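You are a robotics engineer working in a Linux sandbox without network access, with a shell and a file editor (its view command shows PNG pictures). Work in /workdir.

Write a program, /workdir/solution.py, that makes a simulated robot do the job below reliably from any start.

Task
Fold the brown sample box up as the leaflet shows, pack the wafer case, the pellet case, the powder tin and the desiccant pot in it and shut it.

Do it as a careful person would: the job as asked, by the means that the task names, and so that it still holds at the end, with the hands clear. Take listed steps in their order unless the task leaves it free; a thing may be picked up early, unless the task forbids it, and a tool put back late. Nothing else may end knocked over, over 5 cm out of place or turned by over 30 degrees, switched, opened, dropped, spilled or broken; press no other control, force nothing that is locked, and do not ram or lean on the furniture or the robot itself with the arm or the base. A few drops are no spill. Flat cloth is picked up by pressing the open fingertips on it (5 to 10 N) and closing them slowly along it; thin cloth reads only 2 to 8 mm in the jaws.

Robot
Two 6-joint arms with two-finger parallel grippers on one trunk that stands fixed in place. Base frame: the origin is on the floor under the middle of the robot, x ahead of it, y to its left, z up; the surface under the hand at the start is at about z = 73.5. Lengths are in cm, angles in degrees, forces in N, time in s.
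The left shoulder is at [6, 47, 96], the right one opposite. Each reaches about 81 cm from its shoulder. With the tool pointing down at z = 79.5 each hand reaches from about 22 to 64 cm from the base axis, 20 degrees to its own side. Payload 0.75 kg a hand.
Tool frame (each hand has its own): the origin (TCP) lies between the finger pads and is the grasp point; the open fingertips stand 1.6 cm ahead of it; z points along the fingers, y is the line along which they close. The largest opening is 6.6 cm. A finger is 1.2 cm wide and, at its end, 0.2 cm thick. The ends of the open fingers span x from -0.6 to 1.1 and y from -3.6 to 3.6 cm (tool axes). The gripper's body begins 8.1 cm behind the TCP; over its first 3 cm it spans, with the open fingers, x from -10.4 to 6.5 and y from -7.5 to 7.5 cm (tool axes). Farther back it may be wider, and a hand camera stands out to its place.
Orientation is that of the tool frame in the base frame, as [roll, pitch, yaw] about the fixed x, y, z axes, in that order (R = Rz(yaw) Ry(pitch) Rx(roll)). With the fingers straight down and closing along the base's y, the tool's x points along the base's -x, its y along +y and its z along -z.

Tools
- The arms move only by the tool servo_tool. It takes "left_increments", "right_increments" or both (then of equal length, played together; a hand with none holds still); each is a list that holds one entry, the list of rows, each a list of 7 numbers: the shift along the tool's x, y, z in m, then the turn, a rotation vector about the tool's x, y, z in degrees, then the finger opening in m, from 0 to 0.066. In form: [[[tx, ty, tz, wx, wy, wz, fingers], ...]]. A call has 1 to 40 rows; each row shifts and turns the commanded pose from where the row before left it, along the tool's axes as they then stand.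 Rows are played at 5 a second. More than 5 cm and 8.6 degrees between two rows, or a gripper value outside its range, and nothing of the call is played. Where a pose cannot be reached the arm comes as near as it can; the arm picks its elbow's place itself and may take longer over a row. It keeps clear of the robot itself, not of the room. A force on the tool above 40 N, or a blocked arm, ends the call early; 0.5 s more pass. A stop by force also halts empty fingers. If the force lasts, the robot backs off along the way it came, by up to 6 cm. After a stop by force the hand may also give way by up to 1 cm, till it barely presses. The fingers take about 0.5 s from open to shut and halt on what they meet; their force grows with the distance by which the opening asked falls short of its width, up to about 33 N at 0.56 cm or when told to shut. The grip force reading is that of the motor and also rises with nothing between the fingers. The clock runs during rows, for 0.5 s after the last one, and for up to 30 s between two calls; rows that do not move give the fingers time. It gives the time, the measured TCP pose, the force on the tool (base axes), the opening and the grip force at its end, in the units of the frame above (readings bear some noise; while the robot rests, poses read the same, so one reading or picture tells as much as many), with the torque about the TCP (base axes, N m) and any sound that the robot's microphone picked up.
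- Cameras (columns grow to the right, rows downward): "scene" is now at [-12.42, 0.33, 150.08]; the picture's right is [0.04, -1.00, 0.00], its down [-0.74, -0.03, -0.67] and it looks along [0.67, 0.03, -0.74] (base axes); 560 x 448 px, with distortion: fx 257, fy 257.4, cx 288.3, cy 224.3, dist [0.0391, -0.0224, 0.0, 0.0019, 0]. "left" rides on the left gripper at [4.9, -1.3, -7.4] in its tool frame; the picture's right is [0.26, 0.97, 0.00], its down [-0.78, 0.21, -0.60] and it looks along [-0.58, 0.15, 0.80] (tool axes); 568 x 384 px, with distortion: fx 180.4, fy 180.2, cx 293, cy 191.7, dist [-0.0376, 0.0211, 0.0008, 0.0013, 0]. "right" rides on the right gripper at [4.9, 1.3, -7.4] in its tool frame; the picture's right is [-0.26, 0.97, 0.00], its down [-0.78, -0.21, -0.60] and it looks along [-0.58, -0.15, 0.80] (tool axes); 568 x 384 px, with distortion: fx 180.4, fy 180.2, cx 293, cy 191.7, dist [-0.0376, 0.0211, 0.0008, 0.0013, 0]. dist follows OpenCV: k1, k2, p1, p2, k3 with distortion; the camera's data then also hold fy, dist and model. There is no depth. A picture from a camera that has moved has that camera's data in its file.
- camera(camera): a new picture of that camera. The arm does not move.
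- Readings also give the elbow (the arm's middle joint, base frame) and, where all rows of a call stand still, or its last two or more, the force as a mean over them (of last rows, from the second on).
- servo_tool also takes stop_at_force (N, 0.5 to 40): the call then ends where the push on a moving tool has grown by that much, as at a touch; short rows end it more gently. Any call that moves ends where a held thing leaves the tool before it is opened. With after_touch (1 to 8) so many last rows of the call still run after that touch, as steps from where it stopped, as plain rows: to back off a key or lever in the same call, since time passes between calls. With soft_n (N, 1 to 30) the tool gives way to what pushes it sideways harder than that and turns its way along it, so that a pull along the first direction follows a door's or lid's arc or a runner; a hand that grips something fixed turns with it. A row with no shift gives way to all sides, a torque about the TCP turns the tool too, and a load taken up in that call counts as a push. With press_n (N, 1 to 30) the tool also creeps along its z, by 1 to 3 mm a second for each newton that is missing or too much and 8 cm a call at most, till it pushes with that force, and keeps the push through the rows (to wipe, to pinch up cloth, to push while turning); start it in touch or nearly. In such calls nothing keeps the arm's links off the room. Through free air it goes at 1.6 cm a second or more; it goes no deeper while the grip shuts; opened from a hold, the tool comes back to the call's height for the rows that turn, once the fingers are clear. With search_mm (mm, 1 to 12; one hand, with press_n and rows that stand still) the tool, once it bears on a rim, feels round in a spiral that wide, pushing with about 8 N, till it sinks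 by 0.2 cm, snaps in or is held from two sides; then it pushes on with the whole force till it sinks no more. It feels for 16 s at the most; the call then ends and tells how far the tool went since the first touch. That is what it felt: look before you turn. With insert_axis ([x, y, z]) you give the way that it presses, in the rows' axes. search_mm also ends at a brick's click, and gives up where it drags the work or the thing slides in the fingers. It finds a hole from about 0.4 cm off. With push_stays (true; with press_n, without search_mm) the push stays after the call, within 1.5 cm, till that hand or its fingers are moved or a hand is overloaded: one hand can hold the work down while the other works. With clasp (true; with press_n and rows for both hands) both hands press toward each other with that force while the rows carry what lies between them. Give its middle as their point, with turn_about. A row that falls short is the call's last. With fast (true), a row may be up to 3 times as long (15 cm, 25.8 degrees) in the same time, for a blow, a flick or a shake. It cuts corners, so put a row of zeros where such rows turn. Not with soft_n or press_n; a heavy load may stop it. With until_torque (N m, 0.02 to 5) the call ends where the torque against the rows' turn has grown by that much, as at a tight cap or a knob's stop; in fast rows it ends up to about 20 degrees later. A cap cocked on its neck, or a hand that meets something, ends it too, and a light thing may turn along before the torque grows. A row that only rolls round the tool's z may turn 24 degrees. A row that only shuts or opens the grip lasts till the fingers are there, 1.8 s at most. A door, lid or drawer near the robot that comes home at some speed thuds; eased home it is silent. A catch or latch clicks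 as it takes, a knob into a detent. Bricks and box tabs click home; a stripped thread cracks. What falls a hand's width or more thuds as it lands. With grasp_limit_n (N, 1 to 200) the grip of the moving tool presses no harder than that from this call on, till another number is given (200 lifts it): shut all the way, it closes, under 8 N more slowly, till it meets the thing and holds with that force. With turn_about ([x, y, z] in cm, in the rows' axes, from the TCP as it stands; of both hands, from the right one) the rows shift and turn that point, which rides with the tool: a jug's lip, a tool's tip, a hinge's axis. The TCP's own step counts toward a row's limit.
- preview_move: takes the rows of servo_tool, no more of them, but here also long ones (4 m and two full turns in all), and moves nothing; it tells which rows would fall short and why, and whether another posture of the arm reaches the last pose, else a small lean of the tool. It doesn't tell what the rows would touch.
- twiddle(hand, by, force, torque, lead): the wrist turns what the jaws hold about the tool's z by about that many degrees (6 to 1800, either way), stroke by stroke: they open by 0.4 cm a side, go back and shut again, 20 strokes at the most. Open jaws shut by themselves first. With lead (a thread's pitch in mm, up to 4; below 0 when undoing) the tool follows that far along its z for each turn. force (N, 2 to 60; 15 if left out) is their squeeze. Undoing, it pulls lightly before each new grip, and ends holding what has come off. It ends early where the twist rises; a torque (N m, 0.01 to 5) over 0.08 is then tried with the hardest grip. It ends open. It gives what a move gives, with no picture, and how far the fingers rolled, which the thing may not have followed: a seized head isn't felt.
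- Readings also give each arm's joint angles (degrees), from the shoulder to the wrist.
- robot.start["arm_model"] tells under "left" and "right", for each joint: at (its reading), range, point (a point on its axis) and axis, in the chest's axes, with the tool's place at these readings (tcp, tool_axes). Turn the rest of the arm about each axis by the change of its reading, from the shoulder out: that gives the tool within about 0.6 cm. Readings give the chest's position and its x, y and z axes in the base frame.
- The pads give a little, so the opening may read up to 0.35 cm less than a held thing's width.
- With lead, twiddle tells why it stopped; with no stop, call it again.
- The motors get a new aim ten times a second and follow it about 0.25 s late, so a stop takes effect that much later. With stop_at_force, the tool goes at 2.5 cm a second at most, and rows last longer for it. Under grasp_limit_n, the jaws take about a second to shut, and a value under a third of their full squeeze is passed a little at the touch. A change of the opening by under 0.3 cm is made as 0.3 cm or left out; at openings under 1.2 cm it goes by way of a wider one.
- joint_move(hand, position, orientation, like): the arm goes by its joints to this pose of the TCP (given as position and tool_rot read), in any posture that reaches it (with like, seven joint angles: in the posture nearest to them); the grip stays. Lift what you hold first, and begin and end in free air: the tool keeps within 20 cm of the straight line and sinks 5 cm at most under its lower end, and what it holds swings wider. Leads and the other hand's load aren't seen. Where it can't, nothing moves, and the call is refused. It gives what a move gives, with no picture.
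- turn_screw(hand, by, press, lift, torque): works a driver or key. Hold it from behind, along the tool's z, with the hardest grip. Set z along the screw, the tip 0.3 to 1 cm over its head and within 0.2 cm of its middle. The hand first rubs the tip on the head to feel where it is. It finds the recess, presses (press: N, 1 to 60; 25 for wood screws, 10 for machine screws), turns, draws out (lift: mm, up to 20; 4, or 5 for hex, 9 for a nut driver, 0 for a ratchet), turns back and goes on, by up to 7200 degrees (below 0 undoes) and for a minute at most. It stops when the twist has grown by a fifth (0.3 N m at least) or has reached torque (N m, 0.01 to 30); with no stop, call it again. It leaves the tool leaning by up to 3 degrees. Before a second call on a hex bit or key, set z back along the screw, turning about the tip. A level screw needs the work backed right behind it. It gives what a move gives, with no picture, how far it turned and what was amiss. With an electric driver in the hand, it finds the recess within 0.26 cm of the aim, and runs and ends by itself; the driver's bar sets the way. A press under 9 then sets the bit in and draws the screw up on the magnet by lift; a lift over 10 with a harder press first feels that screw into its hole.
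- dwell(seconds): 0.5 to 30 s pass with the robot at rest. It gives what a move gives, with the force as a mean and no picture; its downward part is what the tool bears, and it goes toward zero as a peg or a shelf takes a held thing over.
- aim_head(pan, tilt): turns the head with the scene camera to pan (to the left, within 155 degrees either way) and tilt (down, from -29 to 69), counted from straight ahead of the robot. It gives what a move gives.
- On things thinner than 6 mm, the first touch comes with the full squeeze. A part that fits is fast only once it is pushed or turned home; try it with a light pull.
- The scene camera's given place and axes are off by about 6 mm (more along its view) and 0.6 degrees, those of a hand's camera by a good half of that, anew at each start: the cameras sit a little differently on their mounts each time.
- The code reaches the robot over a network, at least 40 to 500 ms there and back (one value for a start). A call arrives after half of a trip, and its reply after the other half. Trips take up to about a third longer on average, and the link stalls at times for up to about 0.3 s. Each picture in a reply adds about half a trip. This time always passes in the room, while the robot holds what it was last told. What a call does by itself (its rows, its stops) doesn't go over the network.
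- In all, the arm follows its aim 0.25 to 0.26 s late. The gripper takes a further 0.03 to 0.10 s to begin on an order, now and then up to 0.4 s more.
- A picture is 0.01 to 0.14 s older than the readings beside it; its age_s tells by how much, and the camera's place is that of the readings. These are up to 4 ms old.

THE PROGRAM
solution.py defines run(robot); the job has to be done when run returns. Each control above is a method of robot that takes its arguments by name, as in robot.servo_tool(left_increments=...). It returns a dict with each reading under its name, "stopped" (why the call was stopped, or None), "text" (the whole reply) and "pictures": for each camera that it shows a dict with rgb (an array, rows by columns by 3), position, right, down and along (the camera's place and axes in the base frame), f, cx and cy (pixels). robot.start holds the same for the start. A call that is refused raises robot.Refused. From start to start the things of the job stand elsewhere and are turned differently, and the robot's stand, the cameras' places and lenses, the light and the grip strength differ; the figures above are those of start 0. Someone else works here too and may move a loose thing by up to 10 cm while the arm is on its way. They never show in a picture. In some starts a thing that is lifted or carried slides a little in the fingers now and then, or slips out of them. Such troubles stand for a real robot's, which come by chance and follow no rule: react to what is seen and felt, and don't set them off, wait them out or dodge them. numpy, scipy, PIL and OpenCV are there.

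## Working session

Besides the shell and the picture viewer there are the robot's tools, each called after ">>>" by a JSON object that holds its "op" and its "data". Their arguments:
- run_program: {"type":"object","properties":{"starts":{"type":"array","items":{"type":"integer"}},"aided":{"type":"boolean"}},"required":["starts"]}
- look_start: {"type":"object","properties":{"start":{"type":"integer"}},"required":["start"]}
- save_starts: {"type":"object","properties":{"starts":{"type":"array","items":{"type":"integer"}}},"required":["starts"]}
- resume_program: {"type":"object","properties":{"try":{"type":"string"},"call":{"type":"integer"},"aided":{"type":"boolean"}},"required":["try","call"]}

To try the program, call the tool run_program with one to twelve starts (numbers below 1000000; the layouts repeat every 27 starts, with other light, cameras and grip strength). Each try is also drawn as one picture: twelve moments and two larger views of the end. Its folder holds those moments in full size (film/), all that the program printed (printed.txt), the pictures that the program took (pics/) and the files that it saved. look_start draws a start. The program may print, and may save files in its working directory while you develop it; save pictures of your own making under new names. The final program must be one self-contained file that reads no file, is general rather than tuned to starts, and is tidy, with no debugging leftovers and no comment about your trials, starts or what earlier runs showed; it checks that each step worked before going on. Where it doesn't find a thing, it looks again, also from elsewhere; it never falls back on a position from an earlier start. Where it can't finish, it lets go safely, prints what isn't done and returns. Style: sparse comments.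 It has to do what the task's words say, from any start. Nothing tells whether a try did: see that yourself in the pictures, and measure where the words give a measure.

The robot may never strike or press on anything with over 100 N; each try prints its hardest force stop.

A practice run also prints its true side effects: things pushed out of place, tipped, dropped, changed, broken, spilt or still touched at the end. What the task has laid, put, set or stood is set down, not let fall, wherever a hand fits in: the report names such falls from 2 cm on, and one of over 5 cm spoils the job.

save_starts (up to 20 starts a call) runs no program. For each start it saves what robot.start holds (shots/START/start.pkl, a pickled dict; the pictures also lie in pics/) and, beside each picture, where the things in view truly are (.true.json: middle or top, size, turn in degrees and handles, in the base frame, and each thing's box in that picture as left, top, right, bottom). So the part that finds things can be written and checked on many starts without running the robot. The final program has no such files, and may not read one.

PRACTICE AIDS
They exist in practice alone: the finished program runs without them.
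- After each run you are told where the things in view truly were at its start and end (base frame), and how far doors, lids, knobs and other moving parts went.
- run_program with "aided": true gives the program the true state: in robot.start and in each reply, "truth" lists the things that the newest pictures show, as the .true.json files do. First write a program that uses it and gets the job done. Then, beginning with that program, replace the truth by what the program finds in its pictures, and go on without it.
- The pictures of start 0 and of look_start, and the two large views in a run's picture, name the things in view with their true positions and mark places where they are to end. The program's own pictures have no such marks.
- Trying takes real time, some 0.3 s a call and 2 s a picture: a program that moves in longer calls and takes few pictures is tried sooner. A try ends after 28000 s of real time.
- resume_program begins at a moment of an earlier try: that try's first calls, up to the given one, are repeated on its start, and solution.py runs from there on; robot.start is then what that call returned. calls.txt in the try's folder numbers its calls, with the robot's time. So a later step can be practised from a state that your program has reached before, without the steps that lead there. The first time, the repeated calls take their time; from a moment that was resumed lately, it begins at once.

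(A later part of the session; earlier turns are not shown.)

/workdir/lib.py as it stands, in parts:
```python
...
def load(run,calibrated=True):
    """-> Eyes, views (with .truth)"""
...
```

```bash
cd /workdir && sed -n 420,800p job.py
```

```text
        self.seat_front()
        if self.body.clicks or locked:
            self.move((arm, [Way(self.box.at(1.5, -7.15, 7), self.across(arm, 3), 5), Way(self.box.at(1.5, -7.15, 5), step=.5),
                             Way(push=-24 * UP, rows=6), Way(push=-24 * UP, rows=2)]), firm=True)
        self.move(self.withdraw(arm))
        self.move((self.aft, [Way(rows=2), Way(gap=3, rows=2), Way(self.box.at(-8.1, 3, 9))]))
        self.part()
        self.look({**FRONT[-1], 'near side': 88, 'far side': 88})
        return self.locked() and (self.body.clicks >= 2 or locked)

    def lean_on_ridge(self):
        at, V = self.box.at, self.axes()[1]
        self.move((self.fore, self.rise(self.fore, 8) + [
            Way(at(0, -7, 7.5), self.along(self.fore, 46), 0), Way(at(0, -6.5, 6), step=1), Way(at(0, -6.5, 5.1), step=.4),
            Way(push=2 * V - 16 * UP, rows=4)]))

    def tuck_ears(self):
        """Bends the back ears square, now that the sides are firm, to make way for the back wall."""
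        self.doubts = []
        if not self.box.angle['back']:
            self.shift('packing')
        self.lean_on_ridge()
        for s in 1, -1:
            self.fold_ear(self.aft, s, 173)
        self.part()
        self.look()
        return True

    def on_lid(self, back, lid, tilt, gap, r, force, clear=0., step=1.2):
        """The lower fingertip on the outer face of the lid, r from its crease."""
        V, R, a = self.axes()[1], self.along(self.aft, tilt), back + lid
        return Way(self.box.on('lid', [-2, 12.4 + r, -.25 - clear], back=back, lid=lid), R, gap,
                   force * (cos(a) * UP - sin(a) * V), step=step, point=finger(R, V, gap))

    def lift_lid(self):
        """Lifts the lid by its near wing, so that it stays off the table."""
        arm, V = self.aft, self.axes()[1]

        def spot(a):
            return self.box.on('near wing', [-9.4, 21.5, 0], back=.78 * a, lid=.22 * a, **{'near wing': 93})
        self.move((arm, [Way(spot(0) + 8 * UP, self.across(arm, 10, 4), 3), Way(spot(0), step=1.5), Way(gap=0, rows=4), Way(rows=2)] +
                   [Way(spot(a), self.across(arm, 10 - a / 2, 4), push=1.5 * UP, step=1) for a in (10, 25, 40, 52)]),
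                  grasp_limit_n=8)
        self.move((arm, [Way(spot(22), self.across(arm, 0, 4), step=1.5), Way(gap=3, rows=2), Way(spot(22) + 7 * UP - 2 * V),
                         Way(self.box.at(0, 31, 15), self.along(arm, 30))]))

    def take_lid(self):
        """Ways that get the raised end of the lid between the aft hand's fingers, and push it half way up."""
        back, lid = self.box.angle['back'], self.box.angle['lid']
        return ([self.on_lid(back, lid, 40, 6.6, r, 0, 1, 2.5) for r in (22, 12.8)] +
                [self.on_lid(a, 9, 42, 6.6, 12.6, 1) for a in np.arange(54, back + 6, -15)[::-1]])

    def raise_back(self):
        at, V, fore, aft, push = self.box.at, self.axes()[1], self.fore, self.aft, self.on_lid
        self.doubts = [LID]
        self.move((fore, [Way(at(0, -7.33, 9), self.along(fore, -3), 2.6), Way(at(0, -7.33, 3.6), step=1.5), Way(gap=0, rows=4),
                          Way(rows=2), Way(push=3 * V - 15 * UP, rows=4)]), grasp_limit_n=30)
        if self.box.angle['back'] + self.box.angle['lid'] < 10:
            self.lift_lid()
            self.look(LID[1])
        if self.box.angle['back'] + self.box.angle['lid'] >= 10:
            self.move((aft, self.take_lid() + [push(*a, 42, 6.6, 12.6, 1) for a in ((73, 13), (89, 16))]), grasp_limit_n=200)
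            self.move((aft, [push(68, 12, 40, 6.6, 13, 0, step=2)] + [push(41, 3, 40, 6.6, r, 0, 1, 2) for r in (13, 22)]))
            self.box.angle.update(LID[4])
        self.move((fore, [Way(rows=2), Way(gap=2.6, rows=2)]))
        self.part()
        return self.look()['back'] > 20

    def astride(self, lid, flap, r, force, gap=None, tilt=None, clear=0., step=1.):
        """One fingertip on the lid, r from its crease, the other on the flap."""
        V = self.axes()[1]
        top = self.box.on('lid', [1.5, 12.4 + r, -.15], back=89, lid=lid)
        span = top - self.box.on('flap', [1.5, 29.5, -.15], back=89, lid=lid, flap=flap)
        gap = np.linalg.norm(span) if gap is None else gap
        R = self.along(self.fore, atan2(span[2], span @ V) if tilt is None else tilt)
        return Way(top + clear * (UP - V / 7), R, gap, force[0] * V - force[1] * UP, step=step, point=finger(R, V, gap))

    def swing_lid(self):
        """The aft hand swings the lid over and hands it to the fore hand, then stands behind the back wall."""
        at, V, fore, aft, push, pinch = self.box.at, self.axes()[1], self.fore, self.aft, self.on_lid, self.astride
        back, lid = self.box.angle['back'], self.box.angle['lid']
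        self.lean_on_ridge()
        if lid < 25:
            self.move((aft, self.take_lid() + [push(*a, 1.5) for a in ((70, 12, 46, 6.6, 12.5), (89, 18, 54, 6.6, 12.2),
                                                                       (90, 38, 57, 6.6, 11.5), (90, 46, 57, 0, 10.5))]))
        else:      # a lid that has been down is too limp to take the back wall along
            self.move((aft, [push(back, lid, 55, 0, .8, 0, 7, 3)] + [push(a, lid, 55, 0, .8, 2) for a in (back, 70, 90)] +
                       [Way(push=-V - 7 * UP, rows=3)]))
        self.move((fore, [Way(rows=2), Way(at(0, -11, 8)), Way(at(1.5, -12, 16), self.along(fore, 20)),
                          pinch(55, 73, 12.3, (0, 0), 6.6, 12, 4, 2.5)]))
        if lid < 25:
            self.move((aft, [push(90, 55, 55, 0, 10.3, 1.8)]))
        self.move((fore, [pinch(55, 73, 12.3, (0, 1), 6.6, 12), pinch(64, 73, 12.3, (0, 1.5), 6.6, 12)]))
        self.move((aft, [push(90, 55, 55, 0, 9 if lid < 25 else 1, 0, 1.5), Way(at(1.5, 11, 9), self.along(aft, 40), step=2),
                         Way(at(1.5, 10, 3.6), step=2), Way(at(1.5, 8.1, 3.6), push=-V, step=.5)]))

    def tuck_flap(self):
        """Bends the flap in from above, and lowers the lid till the flap's end is behind the front wall."""
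        arm, V, pinch = self.fore, self.axes()[1], self.astride
        for more in 0, 1, 2:
            self.move((arm, [pinch(62, 60, 12.2, (0, 1.5), gap, -3 - 5 * more) for gap in (6.6, 6.6, 4.3, 4.3)]),
                      grasp_limit_n=200)
            bent = pinch(63, 110 + 8 * more, 11.8, (2, 2), step=.25)
            self.move((arm, [pinch(62, 60, 12.2, (0, 1.5)), pinch(62, 85, 12, (1.5, 2), step=.3), bent]),
                      (self.aft, [Way(push=-V, rows=3), Way(self.box.at(1.5, 8.1, 3.6), push=-2 * V, rows=5)]))
            bent.p = bent.p + V * np.clip((bent.p - arm.tip(bent.point)) @ V, 0, .9)
            self.move((arm, [bent, pinch(70, 114 + 8 * more, 11.7, (2, 3), step=.5),
                             pinch(80, 110 + 8 * more, 11.6, (2, 3), step=.5)]))
            if arm.grip < 5 and np.linalg.norm(arm.tip() - arm.aimed()[0]) < 1.1:
                return self.move((arm, [pinch(82, 90, 11.6, (1, 3), 4.2, 18), pinch(84, 90, 11.6, (0, 4), 4.2, 0)]))
        raise Failed('the flap does not go in')

    def shut_lid(self):
        self.doubts, press = [LID], self.astride
        if self.box.angle['back'] + self.box.angle['lid'] < 155:
            self.swing_lid()
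            self.tuck_flap()
        else:
            self.move((self.fore, [press(84, 90, 11.6, (0, 0), 3.4, 0, 4, 3)]))
        self.move((self.fore, [press(85, 90, 11.6, (0, 4), 3.4, 0), press(91, 90, 11.6, (0, 8), 3.4, 0, step=.4),
                               press(91, 90, 11.6, (0, 8), 3.4, 0)]))
        self.move((self.fore, [Way(rows=2), Way(self.box.at(0, -10, 13))]), (self.aft, [Way(rows=2), Way(self.box.at(0, 16, 11))]))
        self.part()
        angle = self.look({**LID[-1], 'flap': 85})
        return angle['back'] + angle['lid'] > 175 - self.tries


# ---------------------------------------------------------------- packing

GRIP = TIP - [0, 0, .7]
SLOTS = ((-2.8, 3.7), (3.2, 3.7), (-2.8, -2.3), (3.2, -2.3))


class Packing(Bench):
    def __init__(self, robot):
        super().__init__(robot)
        self.spots, self.yaws, self.packed = {}, {}, {}
        self.mistaken = {name: [] for name in THINGS}

    def sight(self, view, name, centre, half, least, scale=.1):
        """Looks for a thing in a picture, and notes where it is."""
        others = [spot for other, spot in self.spots.items() if other != name]
        score, spot, yaw = find_thing(view, self.box, name, centre, half, others + self.mistaken[name], scale)
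        if score > least:
            self.spots[name], self.yaws[name] = spot, yaw
        return score > least

    def sweeps(self):
        """Pictures of the table from the hands, and the point that each one is aimed at."""
        for arm in self.body.arms:
            for x, y in (36, 55), (50, 45), (52, 24), (36, 26), (45, 8):
                spot = np.array([x, -arm.sign * y, TABLE + 16])
                self.move((arm, [Way(spot, rz(atan2(*(spot - arm.shoulder)[1::-1])) @ DOWN, 6.6, step=4.5, give=30)]))
                yield self.eyes.take(arm)[0], spot + [5, 0, 0]
            self.aside()

    def take_stock(self, scene):
        """Finds the things that are still to pack."""
        self.table = bare_table(scene)
        missing = [name for name in THINGS if name not in self.packed]
        boxed = {name: self.spots[name] for name in missing if name in self.spots and self.inside(name)}
        for name in missing:
            self.spots.pop(name, None)
        for view in itertools.chain([scene], itertools.islice(self.scenes(), 1, None)):
            missing = [name for name in missing if not self.sight(view, name, (51, 2), (24, 62), .42, .2)]
            if not missing:
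                return
        for view, centre in self.sweeps():
            missing = [name for name in missing if not self.sight(view, name, centre, (18, 14), .48)]
            if not missing:
                return self.aside()
        for name in missing:
            if name not in boxed:
                raise Failed('the %s is not to be seen' % name)
            self.spots[name] = boxed[name]

    def grip(self, name, arm, direct):
        """The handiest hand axes to take a thing with; if it goes `direct` into the box, upright and by its width."""
        spot, (length, width) = self.spots[name], THINGS[name][:2]
        home = atan2(*(arm.shoulder - spot)[1::-1])
        step = 30 if not width else 180 if direct and length != width else 90
        walls = [p for p in self.box.rim() if p[2] > TABLE + 1]
        grips = []
        for lean in (10, 14, 18) if direct else range(5, 41, 5):
            for swing in wrap(np.arange(0, 360, step) + (self.yaws[name] - home if width else 0)):
                side, across = rz(home + swing).T[:2]
                R = hand(across, 0, side, lean)
                if abs(swing) < 95 and arm.reach(self.hold(spot, R) - .3 * (UP + side), R, GRIP, 0) is not None:
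                    tips = spot + np.outer([-4, 4], across)
                    room = min([np.linalg.norm((tips - p)[:, :2], axis=1).min() - 3 * (n in THINGS)
                                for n, p in [*self.spots.items(), *enumerate(walls)] if n != name], default=9)
                    grips.append((abs(swing) / 60 + abs(lean - self.lean(arm)) / 10 + 3 * max(1.5 - room, 0), R))
        return min(grips, key=lambda g: g[0])[1] if grips else None

    @staticmethod
    def hold(spot, R):
        """Where the grip goes for a thing that stands on the table."""
        return np.array([spot[0], spot[1], TABLE + 1.15 + .45 * np.hypot(*R[:2, 2])])

    def lean(self, arm):
        return 18 if arm is self.aft else 10

    def plan(self, name, packing):
        """The arm and hand axes to take a thing with, and whether it can go into the box like that."""
        arms = self.body.arms[::1 if sum(p[1] > self.spots[name][1] for p in self.spots.values()) < 2 else -1]
        for arm, direct in itertools.product(arms, (packing, False)):
            R = self.grip(name, arm, direct)
            if R is not None:
                return arm, R, direct
        raise Failed('the %s is out of reach' % name)

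    def approach(self, name, packing):
        """Hovers over a thing till the hand's own picture has it where it was thought to be."""
        last = None
        for _ in range(4):
            arm, R, direct = self.plan(name, packing)
            if last not in (None, arm):
                self.aside()
            spot, yaw, last = self.spots[name], self.yaws[name], arm
            self.move((arm, self.rise(arm, 10) + [Way(self.hold(spot, R) + 9 * UP, R, 6.6, step=4.5, point=GRIP),
                                                  Way(self.hold(spot, R) + 6.5 * UP, point=GRIP)]))
            view = self.eyes.take(arm)[0]
            if not (self.sight(view, name, spot, (12, 12), .45) or self.sight(view, name, spot, (3, 3), .33)):
                self.mistaken[name] = self.mistaken[name][-1:] + [spot]
                raise Failed('the %s is not where it was' % name)
            plan = self.plan(name, packing)
            if plan[0] is arm and np.linalg.norm(self.spots[name] - spot) < 1.5 and np.linalg.norm(rotvec(plan[1] @ R.T)) < 25:
                break
        self.mistaken[name] = []
        return plan

    def holds(self, arm, name):
        return any(size and abs(arm.opening + .15 - size) < .55 for size in THINGS[name][:2])

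    def carry(self, name, arm, R, goal, S, height):
        """Takes a thing up and sets it down at `goal`, turned to the hand axes S; it goes low but for the last stretch."""
        def way(p=None, R=None, **options):
            return Way(p, R, point=GRIP, give=6, **options)

        def set_down(p):
            self.move((arm, [way(p + UP, step=1.5), way(p, push=-3 * UP, step=.4), way(push=-3 * UP)]))
            held = self.holds(arm, name)
            self.move((arm, [way(gap=arm.opening + .8, rows=2), Way(p + 7 * UP, step=1.5, point=GRIP)]))
            return held
        start = self.hold(self.spots[name], R)
        self.move((arm, [way(start + 3 * UP, R, step=2), way(start, step=1), way(),
                         way(gap=(THINGS[name][1] or THINGS[name][0]) - 1.5, rows=4), way(rows=2)]), grasp_limit_n=12)
        if not self.holds(arm, name):
            raise Failed('the fingers missed the %s' % name)
        path = np.linspace(start, goal, 25)
        walls = np.array([p for p in self.box.rim() if p[2] > TABLE + 1] + [[0, 0, 0]])
        near = np.linalg.norm((path[:, None] - walls)[..., :2], axis=2).min(1) < 9
        climb = max(near.argmax() - 2, 0) if near.any() else 24
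        swing = atan2(*(goal - arm.shoulder)[1::-1]) - atan2(*(start - arm.shoulder)[1::-1])
        half = rz(swing * climb / 24) @ turn(rotvec(rz(-swing) @ S @ R.T) * climb / 24) @ R
        try:
            self.move((arm, [way(start + 3.2 * UP, step=2), way(path[climb] + 3.2 * UP, half),
                             way(path[climb] + height * UP), way(goal + height * UP, S)]), laden=True)
            if not self.holds(arm, name) or not set_down(goal):
                raise Failed('the %s slipped' % name)
        except Failed:
            if arm.grip > 3 and self.holds(arm, name):
                here = arm.aimed(GRIP)[0]
                self.move((arm, [Way([*here[:2], start[2] + height], point=GRIP), Way(start + height * UP, R, point=GRIP)]))
                set_down(start)
            raise
        finally:
            self.spots[name][:2] = arm.tip(GRIP)[:2]

    def clearance(self, spots):
        """How far spots lie outside all that the box and the fingers are yet to pass over."""
        boxes = [self.box]
        if not self.box.angle['front']:
            boxes += [self.place('near side'), self.place('walls')]
        corners = np.vstack([box.corners() for box in boxes] + [self.place('packing').corners()] +
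                            [self.place('walls').at(3.5, -22)] * (not self.locked()))
        hull = ConvexHull(corners[:, :2]).equations
        return (np.asarray(spots)[..., :2] @ hull[:, :2].T + hull[:, 2]).max(-1)

    def park(self, name, arm, R):
        """Moves a thing to a bare spot that is out of the way and within easy reach."""
        spots, room, _ = self.table
        spot, reach = self.spots[name], np.linalg.norm((spots - arm.shoulder)[:, :2], axis=1)
        others = [np.linalg.norm((spots - p)[:, :2], axis=1) for other, p in self.spots.items() if other != name]
        lack = np.maximum([7 - self.clearance(spots), 6 - room, 10 - np.min(others, 0), reach - 50, 35 - reach,
                           35 - spots[:, 0]], 0).sum(0)
        goal = spots[(30 * lack + np.linalg.norm((spots - spot)[:, :2], axis=1)).argmin()]
        S = rz(wrap(atan2(*(arm.shoulder - goal)[1::-1]) - atan2(R[1, 0], R[0, 0]))) @ R
        self.carry(name, arm, R, self.hold(goal, R), S, 7.5 if self.box.angle['near side'] else 3.2)

    def make_room(self):
        """Clears the things out of the box's way."""
        for _ in range(8):
            self.take_stock(self.find_box())
            crowding = [name for name in THINGS if name not in self.packed and not self.inside(name)
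                        and self.clearance(self.spots[name]) < 4.5]
            if not crowding:
                return True
            name = max(crowding, key=lambda name: self.clearance(self.spots[name]))
            arm, R, _ = self.approach(name, False)
            self.park(name, arm, R)

    def inside(self, name):
        u, v, _ = (self.spots[name] - self.box.at(0, 0)) @ self.box.axes
        return self.locked() and abs(u) < 6.5 and abs(v) < 6

    def pack(self, name):
        self.doubts = []
        free = set(SLOTS) - set(self.packed.values())
        if not self.inside(name):
            arm, R, direct = self.approach(name, True)
            if not direct:
                self.park(name, arm, R)
                return False
            wide = (THINGS[name][1] or THINGS[name][0]) > 4
            slot = min(free, key=lambda s: 2 * ((s[1] > 0) != (arm is self.aft)) + ((s[0] < 0) != wide))
            self.move(self.withdraw(self.aft if arm is self.fore else self.fore))
            self.carry(name, arm, R, self.hold(self.box.at(*slot), R) + CARD * UP, self.across(arm, self.lean(arm)), 6.5)
        self.move(*[(arm, self.rise(arm, 10) + [Way(self.box.at(-2, v, 10), self.along(arm, 22), 6.6)])
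                    for arm, v in ((self.fore, -10), (self.aft, 12))])
        self.look()
        if self.inside(name):
            self.packed[name] = min(free, key=lambda s: np.linalg.norm(self.box.at(*s) - self.spots[name]))
        return name in self.packed


# ---------------------------------------------------------------- the job

class Job(Folding, Packing):
    def regroup(self, step):
        """Gets clear after a mishap, and sees afresh how things stand."""
        self.let_go()
        if step not in (self.calibrate, self.make_room):
            self.make_room()
            self.part()
            self.look()

    def until(self, step, *arguments):
        """Repeats a step till its own check is met."""
        upset = False
        for self.tries in range(7):
            try:
                if upset:
                    self.regroup(step)
                upset = False
                if step(*arguments):
                    return True
            except Failed as trouble:
                upset = True
                print('Trying again:', trouble)
        return False

    def ready(self):
        self.part()
        return bool(self.look())

    def run(self):
        steps = [('find the blank', self.calibrate), ('make room', self.make_room), ('get ready', self.ready),
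                 ('fold the near side up', self.fold_side, -1), ('fold the far side up', self.fold_side, 1),
                 ('fold the back ears in', self.fold_ears, 'back'), ('fold the front ears in', self.fold_ears, 'front'),
                 ('lock the front wall', self.lock_front),
                 ('fold the far wing up', self.fold_wing, 1), ('fold the near wing up', self.fold_wing, -1),
                 ('fold the flap up', self.fold_lid_flap), ('square the back ears', self.tuck_ears),
                 *[('pack the ' + name, self.pack, name)
                   for name in ('wafer case', 'pellet case', 'powder tin', 'desiccant pot')],
                 ('raise the back wall', self.raise_back), ('shut the lid', self.shut_lid)]
        while steps and self.until(*steps[0][1:]):
            steps.pop(0)
        try:
            if steps:
                self.let_go()
            self.aside()
        except Failed as trouble:
            steps.append(('take the hands away (%s)' % trouble,))
        print('Not done: ' + '; '.join(step[0] for step in steps) if steps else 'The box is folded, packed and shut.')


def run(robot):
    Job(robot).run()
```

```bash
cd /workdir && cat core.py geo.py
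```

```text
import copy
import itertools
import re

import cv2
import numpy as np
from scipy.linalg import block_diag
from scipy.spatial import ConvexHull
from scipy.spatial.transform import Rotation

TABLE = 73.5
UP = np.array([0., 0., 1.])
TIP = np.array([.3, 0., 1.6])


def unit(v):
    v = np.asarray(v, float)
    return v / np.linalg.norm(v, axis=-1, keepdims=True)


def turn(axis, degrees=None):
    """Rotation about an axis, or by a rotation vector in degrees."""
    v = np.asarray(axis, float) if degrees is None else unit(axis) * degrees
    return cv2.Rodrigues(np.radians(v))[0]


def rx(a):
    return turn([a, 0, 0])


def ry(a):
    return turn([0, a, 0])


def rz(a):
    return turn([0, 0, a])


def rotvec(R):
    return Rotation.from_matrix(R).as_rotvec(degrees=True)


def sin(a):
    return np.sin(np.radians(a))


def cos(a):
    return np.cos(np.radians(a))


def atan2(y, x):
    return np.degrees(np.arctan2(y, x))


def wrap(a):
    return (a + 180) % 360 - 180


def hand(across, tilt, side, lean):
    """Tool axes that close along `across`, tilted that way, with the camera on `side` and leaning there."""
    z = -(cos(lean) * (sin(tilt) * across + cos(tilt) * UP) + sin(lean) * side)
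    x = unit(side - z * (z @ side))
    return np.array([x, np.cross(z, x), z]).T


def finger(R, towards, gap):
    """The tip of the finger that lies `towards` a direction, in tool axes."""
    return TIP + [0, np.sign(R[:, 1] @ towards) * gap / 2, 0]


DOWN = np.diag([-1., 1., -1.])


class Failed(Exception):
    pass


# ---------------------------------------------------------------- arms

LOW = np.array([-175, -104, 30, -175, 13, -175.])
HIGH = np.array([175, 70, 178, 175, 126, 175.])
STIFFNESS = np.array([1.35, 5.5, 5.5, 1.15, 2.5, 0.2])      # N m per degree
SAG = np.array([0, 0.6, 0.2, 0, 0.2, 0])
DEAD_BAND = np.array([0.03, 0.62, 0.4, 0.25, 0.28, 0.1])
UPPER_ARM, FOREARM, HAND = np.array([5.955, 0, 30]), 30., 19.97
TRUNK = 25.      # an upright hand has to stay ahead of this
LEANS = np.array([[0, 0, 0]] + [[a * cos(b), a * sin(b), 0] for a in range(2, 41, 2) for b in range(0, 360, 30)])


class Arm:
    """One arm. `error` holds its joint offsets, camera mount and base offset, as seen by its camera."""

    def __init__(self, name, reading):
        self.name = name
        self.sign = -1 if name == 'left' else 1
        self.shoulder = np.array([6., -47. * self.sign, 96.])
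        self.error = np.zeros(18)
        self.read(reading)
        self.halted()

    def read(self, reading):
        n = self.name
        self.q = np.array(reading[n + '_joint angles'], float)[[0, 1, 3, 4, 5, 6]]
        self.force = np.array(reading[n + '_contact_force'], float)
        self.opening, self.grip = reading[n + '_finger_gap'], reading[n + '_grasp_force']

    def resume(self):
        """Counts the rows on from the measured pose, which gives the commanded one only roughly."""
        self.sent, self.adrift = self.chain(self.q - SAG)[:2], True

    def halted(self):
        self.resume()
        self.aim = self.pull = self.q
        self.slack, self.bias, self.push = np.zeros(6), np.zeros(6), np.zeros(3)
        self.gap = float(np.clip(self.opening - .6 * (self.grip > 3), 0, 6.6))

    def trim(self):
        """Makes up for what the hand, at rest in free air, is off its aim."""
        self.bias = self.bias + self.aim - self.q
        self.adrift |= self.astray()

    def astray(self):
        return np.linalg.norm(self.tip() - self.aimed()[0]) > 1.6

    def chain(self, q):
        """Nominal TCP place and axes, and each joint's axis and a point on it."""
        s = self.sign
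        R1 = rz(s * q[0])
        R2 = R1 @ ry(q[1])
        R3 = R2 @ ry(q[2])
        R4 = R3 @ rz(s * q[3])
        R5 = R4 @ ry(q[4])
        elbow = self.shoulder + R2 @ UPPER_ARM
        wrist = elbow + FOREARM * R3[:, 2]
        axes = np.array([s * UP, R1[:, 1], R1[:, 1], s * R3[:, 2], R4[:, 1], s * R5[:, 2]])
        points = np.array([self.shoulder, self.shoulder, elbow, wrist, wrist, wrist])
        return wrist + HAND * R5[:, 2], R5 @ rz(s * q[5]), axes, points

    def place(self, q, error=None):
        """True TCP place and axes at these joint readings."""
        e = self.error if error is None else error
        p, R = self.chain(q + e[:6])[:2]
        B = turn(e[15:])
        return self.shoulder + e[12:15] + B @ (p - self.shoulder), B @ R

    def joints(self, p, R, near):
        """Joint readings that put the TCP there, in the posture nearest to `near`; None if out of reach."""
        e, s = self.error, self.sign
        B = turn(e[15:]).T
        R = B @ R
        w = B @ (p - self.shoulder - e[12:15]) - HAND * R[:, 2]
        upper = np.linalg.norm(UPPER_ARM)
        c = (w @ w - upper ** 2 - FOREARM ** 2) / (2 * upper * FOREARM)
        if abs(c) > 1:
            return None
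        bend, kink, waist = np.degrees(np.arccos(c)), atan2(UPPER_ARM[0], UPPER_ARM[2]), atan2(w[1], w[0])
        q1 = atan2(np.hypot(w[0], w[1]), w[2]) - atan2(FOREARM * sin(bend), upper + FOREARM * c) - kink
        M = (rz(waist) @ ry(q1 + bend + kink)).T @ R
        q3, q4 = s * atan2(M[1, 2], M[0, 2]), np.degrees(np.arccos(np.clip(M[2, 2], -1, 1)))
        q5 = s * atan2(M[2, 1], -M[2, 0])
        options = np.array([[s * waist, q1, bend + kink, q3, q4, q5],
                            [s * waist, q1, bend + kink, q3 + 180, -q4, q5 + 180]]) - e[:6]
        return wrap(options[np.abs(wrap(options - near))[:, 3:5].sum(1).argmin()])

    def reach(self, p, R, point=TIP, give=16):
        """Joints that bring a point of the hand to p, with its axes at most `give` degrees from R; or None."""
        for lean in LEANS[np.linalg.norm(LEANS, axis=1) <= give + .1]:
            S = turn(lean) @ R
            q = self.joints(p - S @ point, S, self.aim)
            if q is not None and (LOW < q).all() and (q < HIGH).all():
                tcp, axes = self.chain(q)[:2]
                if tcp[0] > TRUNK + 9.5 * max(axes[0, 2], 0):
                    return q

    def tip(self, point=TIP):
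        p, R = self.place(self.q)
        return p + R @ point

    def aimed(self, point=TIP):
        p, R = self.place(self.aim)
        return p + R @ point, R

    def command(self, q, push, gap, point):
        """The pose to command for the joints to go to q and bear with `push`, allowing for their give and friction."""
        p, R, axes, points = self.chain(q)
        pull = q + (np.cross(axes, p + R @ point - points) @ push) / 100 / STIFFNESS
        self.slack = np.clip(self.slack + (pull - self.pull) / .15, -1, 1)
        self.aim, self.pull, self.push, self.gap = q, pull, push, gap
        return (*self.chain(pull - SAG + DEAD_BAND * self.slack + self.bias)[:2], gap)

    def commands(self, ways):
        def solve(p, R):
            q = self.reach(p, R, way.point, way.give)
            if q is None:
                raise Failed('the %s hand cannot reach %s' % (self.name, p.round()))
            return q
        out = []
        for way in ways:
            p0, R0 = self.aimed(way.point)
            p1 = p0 if way.p is None else np.asarray(way.p, float)
            q1 = solve(p1, R0 if way.R is None else way.R)
            roll = self.sign * (q1[5] - self.aim[5])
            w = rotvec(R0.T @ self.place(q1)[1] @ rz(-roll))
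            f0, f1 = self.push, np.zeros(3) if way.push is None else np.asarray(way.push, float)
            g0, g1 = self.gap, self.gap if way.gap is None else float(np.clip(way.gap, 0, 6.6))
            n = int(max(np.linalg.norm(p1 - p0) / way.step, np.linalg.norm(w + roll * UP) / 7.5, way.rows - .5)) + 1
            for k in np.arange(1, n + 1) / n:
                gap = g0 + (g1 - g0) * k
                if k < 1 and min(abs(gap - self.gap), abs(gap - g1)) < .31:
                    gap = self.gap
                q = solve(p0 + (p1 - p0) * k, R0 @ turn(w * k) @ rz(roll * k))
                out.append(self.command(q, f0 + (f1 - f0) * k, gap, way.point))
        return out

    def rows(self, commands):
        out = []
        for p, R, gap in commands:
            (p0, R0), self.sent = self.sent, (p, R)
            w = rotvec(R0.T @ R)
            n = int(max(np.linalg.norm(p - p0) / 4.95, np.linalg.norm(w) / 8.55)) + 1
            out += [[*((R0 @ turn(w * i / n)).T @ (p - p0) / n / 100), *(w / n), gap / 100] for i in range(n)]
        return [[float(x) for x in row] for row in out]


class Way:
    """A waypoint for a point of the hand; `step` is in cm per row, `push` the force to bear with."""

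    def __init__(self, p=None, R=None, gap=None, push=None, step=3.5, rows=1, point=TIP, give=16):
        self.p, self.R, self.gap, self.push = p, R, gap, push
        self.step, self.rows, self.point, self.give = step, rows, np.asarray(point, float), give


class Body:
    def __init__(self, robot):
        self.robot = robot
        self.arms = self.left, self.right = Arm('left', robot.start), Arm('right', robot.start)
        self.clicks = 0

    def call(self, control, **arguments):
        try:
            reply = getattr(self.robot, control)(**arguments)
        except self.robot.Refused as refusal:
            raise Failed(refusal)
        for arm in self.arms:
            arm.read(reply)
            arm.adrift |= arm.name + ' hand out of reach' in reply['text']
        self.clicks += reply['text'].partition('heard:')[2].split('\n')[0].count('click')
        return reply

    def play(self, commands, **options):
        """Gives why the arms stopped, if they did, and after how many rows."""
        rows = {arm: arm.rows(poses) for arm, poses in commands.items()}
        n = max(map(len, rows.values()))
        for arm, r in rows.items():
            r += [[0., 0., 0., 0., 0., 0., arm.gap / 100]] * (n - len(r))
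        for i in range(0, n, 40):
            chunks = {arm.name + '_increments': [r[i:i + 40]] for arm, r in rows.items()}
            stopped = self.call('servo_tool', **chunks, **options)['stopped']
            if stopped:
                return stopped, i + int((re.findall(r'row (\d+)', stopped) or [1])[0])
        return None, n

    def move(self, *plans, firm=False, laden=False, **options):
        """Plays (arm, waypoints) pairs together. A `firm` move may end in a stop by force.

        Card that gives way under a finger is taken for a lost load, so only a `laden` move ends at that."""
        planned = {arm: copy.copy(arm) for arm, _ in plans}
        commands = {arm: planned[arm].commands(ways) for arm, ways in plans}
        for arm in planned:
            vars(arm).update(vars(planned[arm]))
        stopped, played = self.play(commands, **options)
        for _ in range(3):
            if laden or 'held thing' not in (stopped or ''):
                break
            for arm in self.arms:
                commands[arm] = commands.get(arm, [])[played - 1:] or [(*arm.sent, arm.gap)]
                arm.resume()
            stopped, played = self.play(commands)
        if stopped:
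            for arm in self.arms:
                arm.halted()
            if not firm:
                raise Failed(stopped)

    def settle(self):
        """Makes the commanded poses those that the rows count from; the hands have to be in free air."""
        for arm in self.arms:
            arm.bias = np.zeros(6)
            if arm.adrift or arm.astray():
                p, R = arm.sent
                self.call('joint_move', hand=arm.name, position=p.tolist(), like=np.insert(arm.aim, 2, 0).tolist(),
                          orientation=Rotation.from_matrix(R).as_euler('xyz', degrees=True).tolist())
                arm.adrift = False


# ---------------------------------------------------------------- the box

CARD = .25


def panels():
    """Each panel's parent, crease (a point and the axis that folds it up) and outline in the flat blank.

    u runs across the blank, v from the front wall towards the lid."""
    def both(half):
        return half + [(-u, v) for u, v in half[::-1]]
    out = {'base': (None, None, None, both([(8.1, -7.68), (8.1, 7.63)]))}
    for name, parent, v, half in (('front', 'base', -7.68, [(8.22, -7.68), (8.22, -12.5)]),
                                  ('top', 'front', -12.5, [(7.91, -12.5), (7.87, -13.2)]),
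                                  ('inner', 'top', -13.2, [(7.87, -13.2), (7.6, -17.8)]),
                                  ('back', 'base', 7.63, [(8.12, 7.63), (8.12, 12.4)]),
                                  ('lid', 'back', 12.4, [(7.88, 12.4), (7.88, 26.7)]),
                                  ('flap', 'lid', 26.7, [(7.25, 26.7), (6.05, 30.68)])):
        out[name] = (parent, (0, v), (np.sign(v), 0), both(half))
    for s, n in ((-1, 'near '), (1, 'far ')):
        for name, parent, point, axis, outline in (
                ('side', 'base', (8.1, 0), (0, -s), [(8.1, -7.3), (12.95, -7.3), (12.95, 7.22), (8.1, 7.22)]),
                ('front ear', n + 'side', (0, -7.35), (-1, 0),
                 [(8.5, -7.35), (8.5, -13.37), (11.8, -13.37), (12.77, -11.35), (12.77, -7.35)]),
                ('back ear', n + 'side', (0, 7.3), (1, 0),
                 [(8.5, 7.3), (12.77, 7.3), (12.77, 10.75), (11.8, 12.8), (8.5, 12.8)]),
                ('wing', 'lid', (7.75, 0), (0, -s), [(7.8, 13.0), (8.7, 13.28), (9.75, 14.13), (10.65, 15.37),
                                                     (11.7, 17.4), (11.7, 24.5), (7.8, 26.03)])):
            out[n + name] = (parent, (s * point[0], point[1]), axis, [(s * u, v) for u, v in outline])
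    return out


PANELS = panels()
CREASES = list(PANELS)[1:]


class Box:
    """Where the box is and how far its creases are folded. `lid` is 1 with the lid to the left, else -1."""

    def __init__(self, x, y, yaw, lid, angle=None):
        self.pose, self.lid = np.array([x, y, yaw], float), lid
        self.angle = dict(angle or dict.fromkeys(CREASES, 0.))

    @property
    def axes(self):
        return rz(self.pose[2]) * [1, self.lid, 1]

    def at(self, u, v, h=0.):
        return np.array([*self.pose[:2], TABLE]) + self.axes @ [u, v, h]

    def frames(self, **angles):
        """For each panel, the axes and origin that take its part of the flat blank into the room."""
        out = {'base': (self.axes, self.at(0, 0, CARD / 2))}
        for name in CREASES:
            parent, point, axis, _ = PANELS[name]
            (R, origin), fold = out[parent], turn([*axis, 0], angles.get(name, self.angle[name]))
            out[name] = R @ fold, origin + R @ (np.eye(3) - fold) @ [*point, 0]
        return out

    def on(self, panel, points, **angles):
        """Where points (u, v, height over the card's middle) of the flat blank go with their panel."""
        R, origin = self.frames(**angles)[panel]
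        return np.asarray(points, float) @ R.T + origin

    def corners(self):
        return np.vstack([np.array(PANELS[n][3]) @ R.T[:2] + origin for n, (R, origin) in self.frames().items()])

    def rim(self):
        R, origin = (np.array(a)[RIM_PANEL] for a in zip(*self.frames().values()))
        return np.einsum('nij,nj->ni', R, RIM) + origin

    def hides(self, eye, rays, panels=PANELS, **angles):
        """Which of the rays from `eye` meet one of the panels."""
        hit, frames = np.zeros(len(rays), bool), self.frames(**angles)
        for name in panels:
            R, origin = frames[name]
            corners = np.array(PANELS[name][3]) @ R.T[:2] + origin - eye
            walls = np.cross(corners, np.roll(corners, 1, 0))
            hit |= (walls * np.sign(walls @ corners.mean(0))[:, None] @ rays.T > 0).all(0)
        return hit


def lineage(name):
    """The creases that carry a panel."""
    return [] if name == 'base' else [name] + lineage(PANELS[name][0])


def rim():
    """Points along the edges of all panels, the directions of those edges, and whose they are."""
    out = []
    for i, (_, _, _, outline) in enumerate(PANELS.values()):
        outline = np.c_[outline, np.zeros(len(outline))]
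        for a, b in zip(outline, np.roll(outline, 1, 0)):
            length = np.linalg.norm(b - a)
            for s in np.linspace(.4, length - .4, int(length / .6)) if length > 1.2 else ():
                out.append((a + unit(b - a) * s, unit(b - a), outline.mean(0), i))
    return map(np.array, zip(*out))


RIM, RIM_ALONG, RIM_MIDDLE, RIM_PANEL = rim()
CARRIES = np.array([[crease in lineage(name) for crease in CREASES] for name in PANELS])
```

```bash
cd /workdir && ls shots | head -40 | tr '\n' ' '; echo; ls shots/23 shots/23/pics; python3 - <<'E'
import json,glob
for s in range(27):
    f=glob.glob(f'shots/{s}/pics/*scene*.true.json')
    if not f: continue
    t=json.load(open(f[0]))
    if s==23: print(json.dumps(t)[:2500])
    L=t if isinstance(t,list) else t.get('things',t)
    for o in L:
        if 'leaf' in o.get('name','') or 'stand' in o.get('name',''): print(s,{k:v for k,v in o.items() if k not in('box',)})
E
ls runs | grep 051; ls runs/051_start158 runs/051_start158/film
```

```text
0 1 10 11 12 13 14 15 16 17 18 19 2 20 21 22 23 24 25 26 3 4 5 6 7 8 9 
shots/23:
pics
start.pkl

shots/23/pics:
000_left.json
000_left.png
000_left.true.json
000_right.json
000_right.png
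000_right.true.json
000_scene.json
000_scene.png
000_scene.true.json
{"time_s": 0.0, "things": [{"name": "brown sample box", "centre": [45.5, -1.0, 73.6], "size": [16.3, 15.3, 0.3], "yaw": 0.0, "tilt": 0, "foot_top_z": [73.5, 73.8], "box": [281, 242, 324, 280]}, {"name": "wafer case", "centre": [44.1, 40.0, 74.4], "size": [4.6, 4.6, 1.8], "yaw": 31.0, "tilt": 0, "foot_top_z": [73.5, 75.3], "box": [189, 249, 204, 264]}, {"name": "brown sample box inside", "top": [45.5, -0.8, 73.8], "size": [13.6, 11.6], "yaw": 0.0}, {"name": "pellet case", "centre": [54.7, 34.2, 74.4], "size": [4.8, 3.6, 1.8], "yaw": 41.0, "tilt": 0, "foot_top_z": [73.5, 75.3], "box": [212, 230, 225, 243]}, {"name": "powder tin", "centre": [68.0, -25.0, 74.5], "size": [4.4, 4.4, 2.0], "yaw": -76.0, "tilt": 0, "foot_top_z": [73.5, 75.5]}, {"name": "desiccant pot", "centre": [51.2, -26.5, 74.5], "size": [3.6, 3.6, 2.0], "yaw": 132.0, "tilt": 0, "foot_top_z": [73.5, 75.5], "box": [364, 245, 374, 256]}, {"name": "brown sample box left front ear", "centre": [35.0, -11.3, 73.6], "handles": [[36.0, -13.6, 73.6]], "moves": "turns", "axis": [-1.0, 0.0, 0.0], "pivot": [34.9, -8.4, 73.6], "now": -0.0, "shut_open": [90.0, 0.0], "box": [323, 280, 341, 292]}, {"name": "brown sample box left side", "centre": [35.0, -1.1, 73.6], "moves": "turns", "axis": [0.0, 1.0, 0.0], "pivot": [37.4, -1.0, 73.6], "now": -0.0, "shut_open": [90.0, 0.0], "box": [281, 277, 324, 292]}, {"name": "brown sample box left lid wing", "centre": [35.9, 18.9, 73.6], "handles": [[34.5, 20.0, 73.6]], "moves": "turns", "axis": [0.0, 1.0, 0.0], "pivot": [37.7, 18.6, 73.6], "now": 0.0, "shut_open": [90.0, 0.0], "box": [231, 274, 267, 285]}, {"name": "brown sample box front wall", "centre": [45.6, -11.1, 73.6], "moves": "turns", "axis": [-1.0, 0.0, 0.0],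 "pivot": [45.6, -8.7, 73.6], "now": -0.0, "shut_open": [90.0, 0.0], "box": [323, 244, 338, 281]}, {"name": "brown sample box wall top", "centre": [45.6, -13.8, 73.6], "moves": "turns", "axis": [-1.0, 0.0, 0.0], "pivot": [45.6, -13.5, 73.6], "now": -0.0, "shut_open": [90.0, 0.0], "box": [335, 246, 339, 280]}, {"name": "brown sample box lid", "centre": [45.4, 18.6, 73.6], "moves": "turns", "axis": [1.0, 0.0, 0.0], "pivot": [45.5, 11.4, 73.6], "now": 0.0, "shut_open": [90.0, 0.0], "box": [230, 242, 273, 275]}, {"name": "brown sample box inner wall", "centre": [45.6, -16.5, 73.6], "handles": [[45.6, -18.1, 73.6]], "moves": "turns", "axis": [-1.0, 0.0, 0.0], "pivot": [45.6, -14.2, 73.6], "now": 0.0, "shut_open": [90.0, 0.0], "box": [336, 246, 353, 280]}, {"name"
051_start135
051_start139
051_start142
051_start147
051_start151
051_start152
051_start153
051_start154
051_start155
051_start156
051_start157
051_start158
runs/051_start158:
calls.txt
film
film.png
log.txt
pics
printed.txt
solution.py
stages.pkl
views.pkl

runs/051_start158/film:
00_0s.png
01_65s.png
02_107s.png
03_193s.png
04_267s.png
05_413s.png
06_485s.png
07_586s.png
08_691s.png
09_822s.png
10_895s.png
11_959s.png
```

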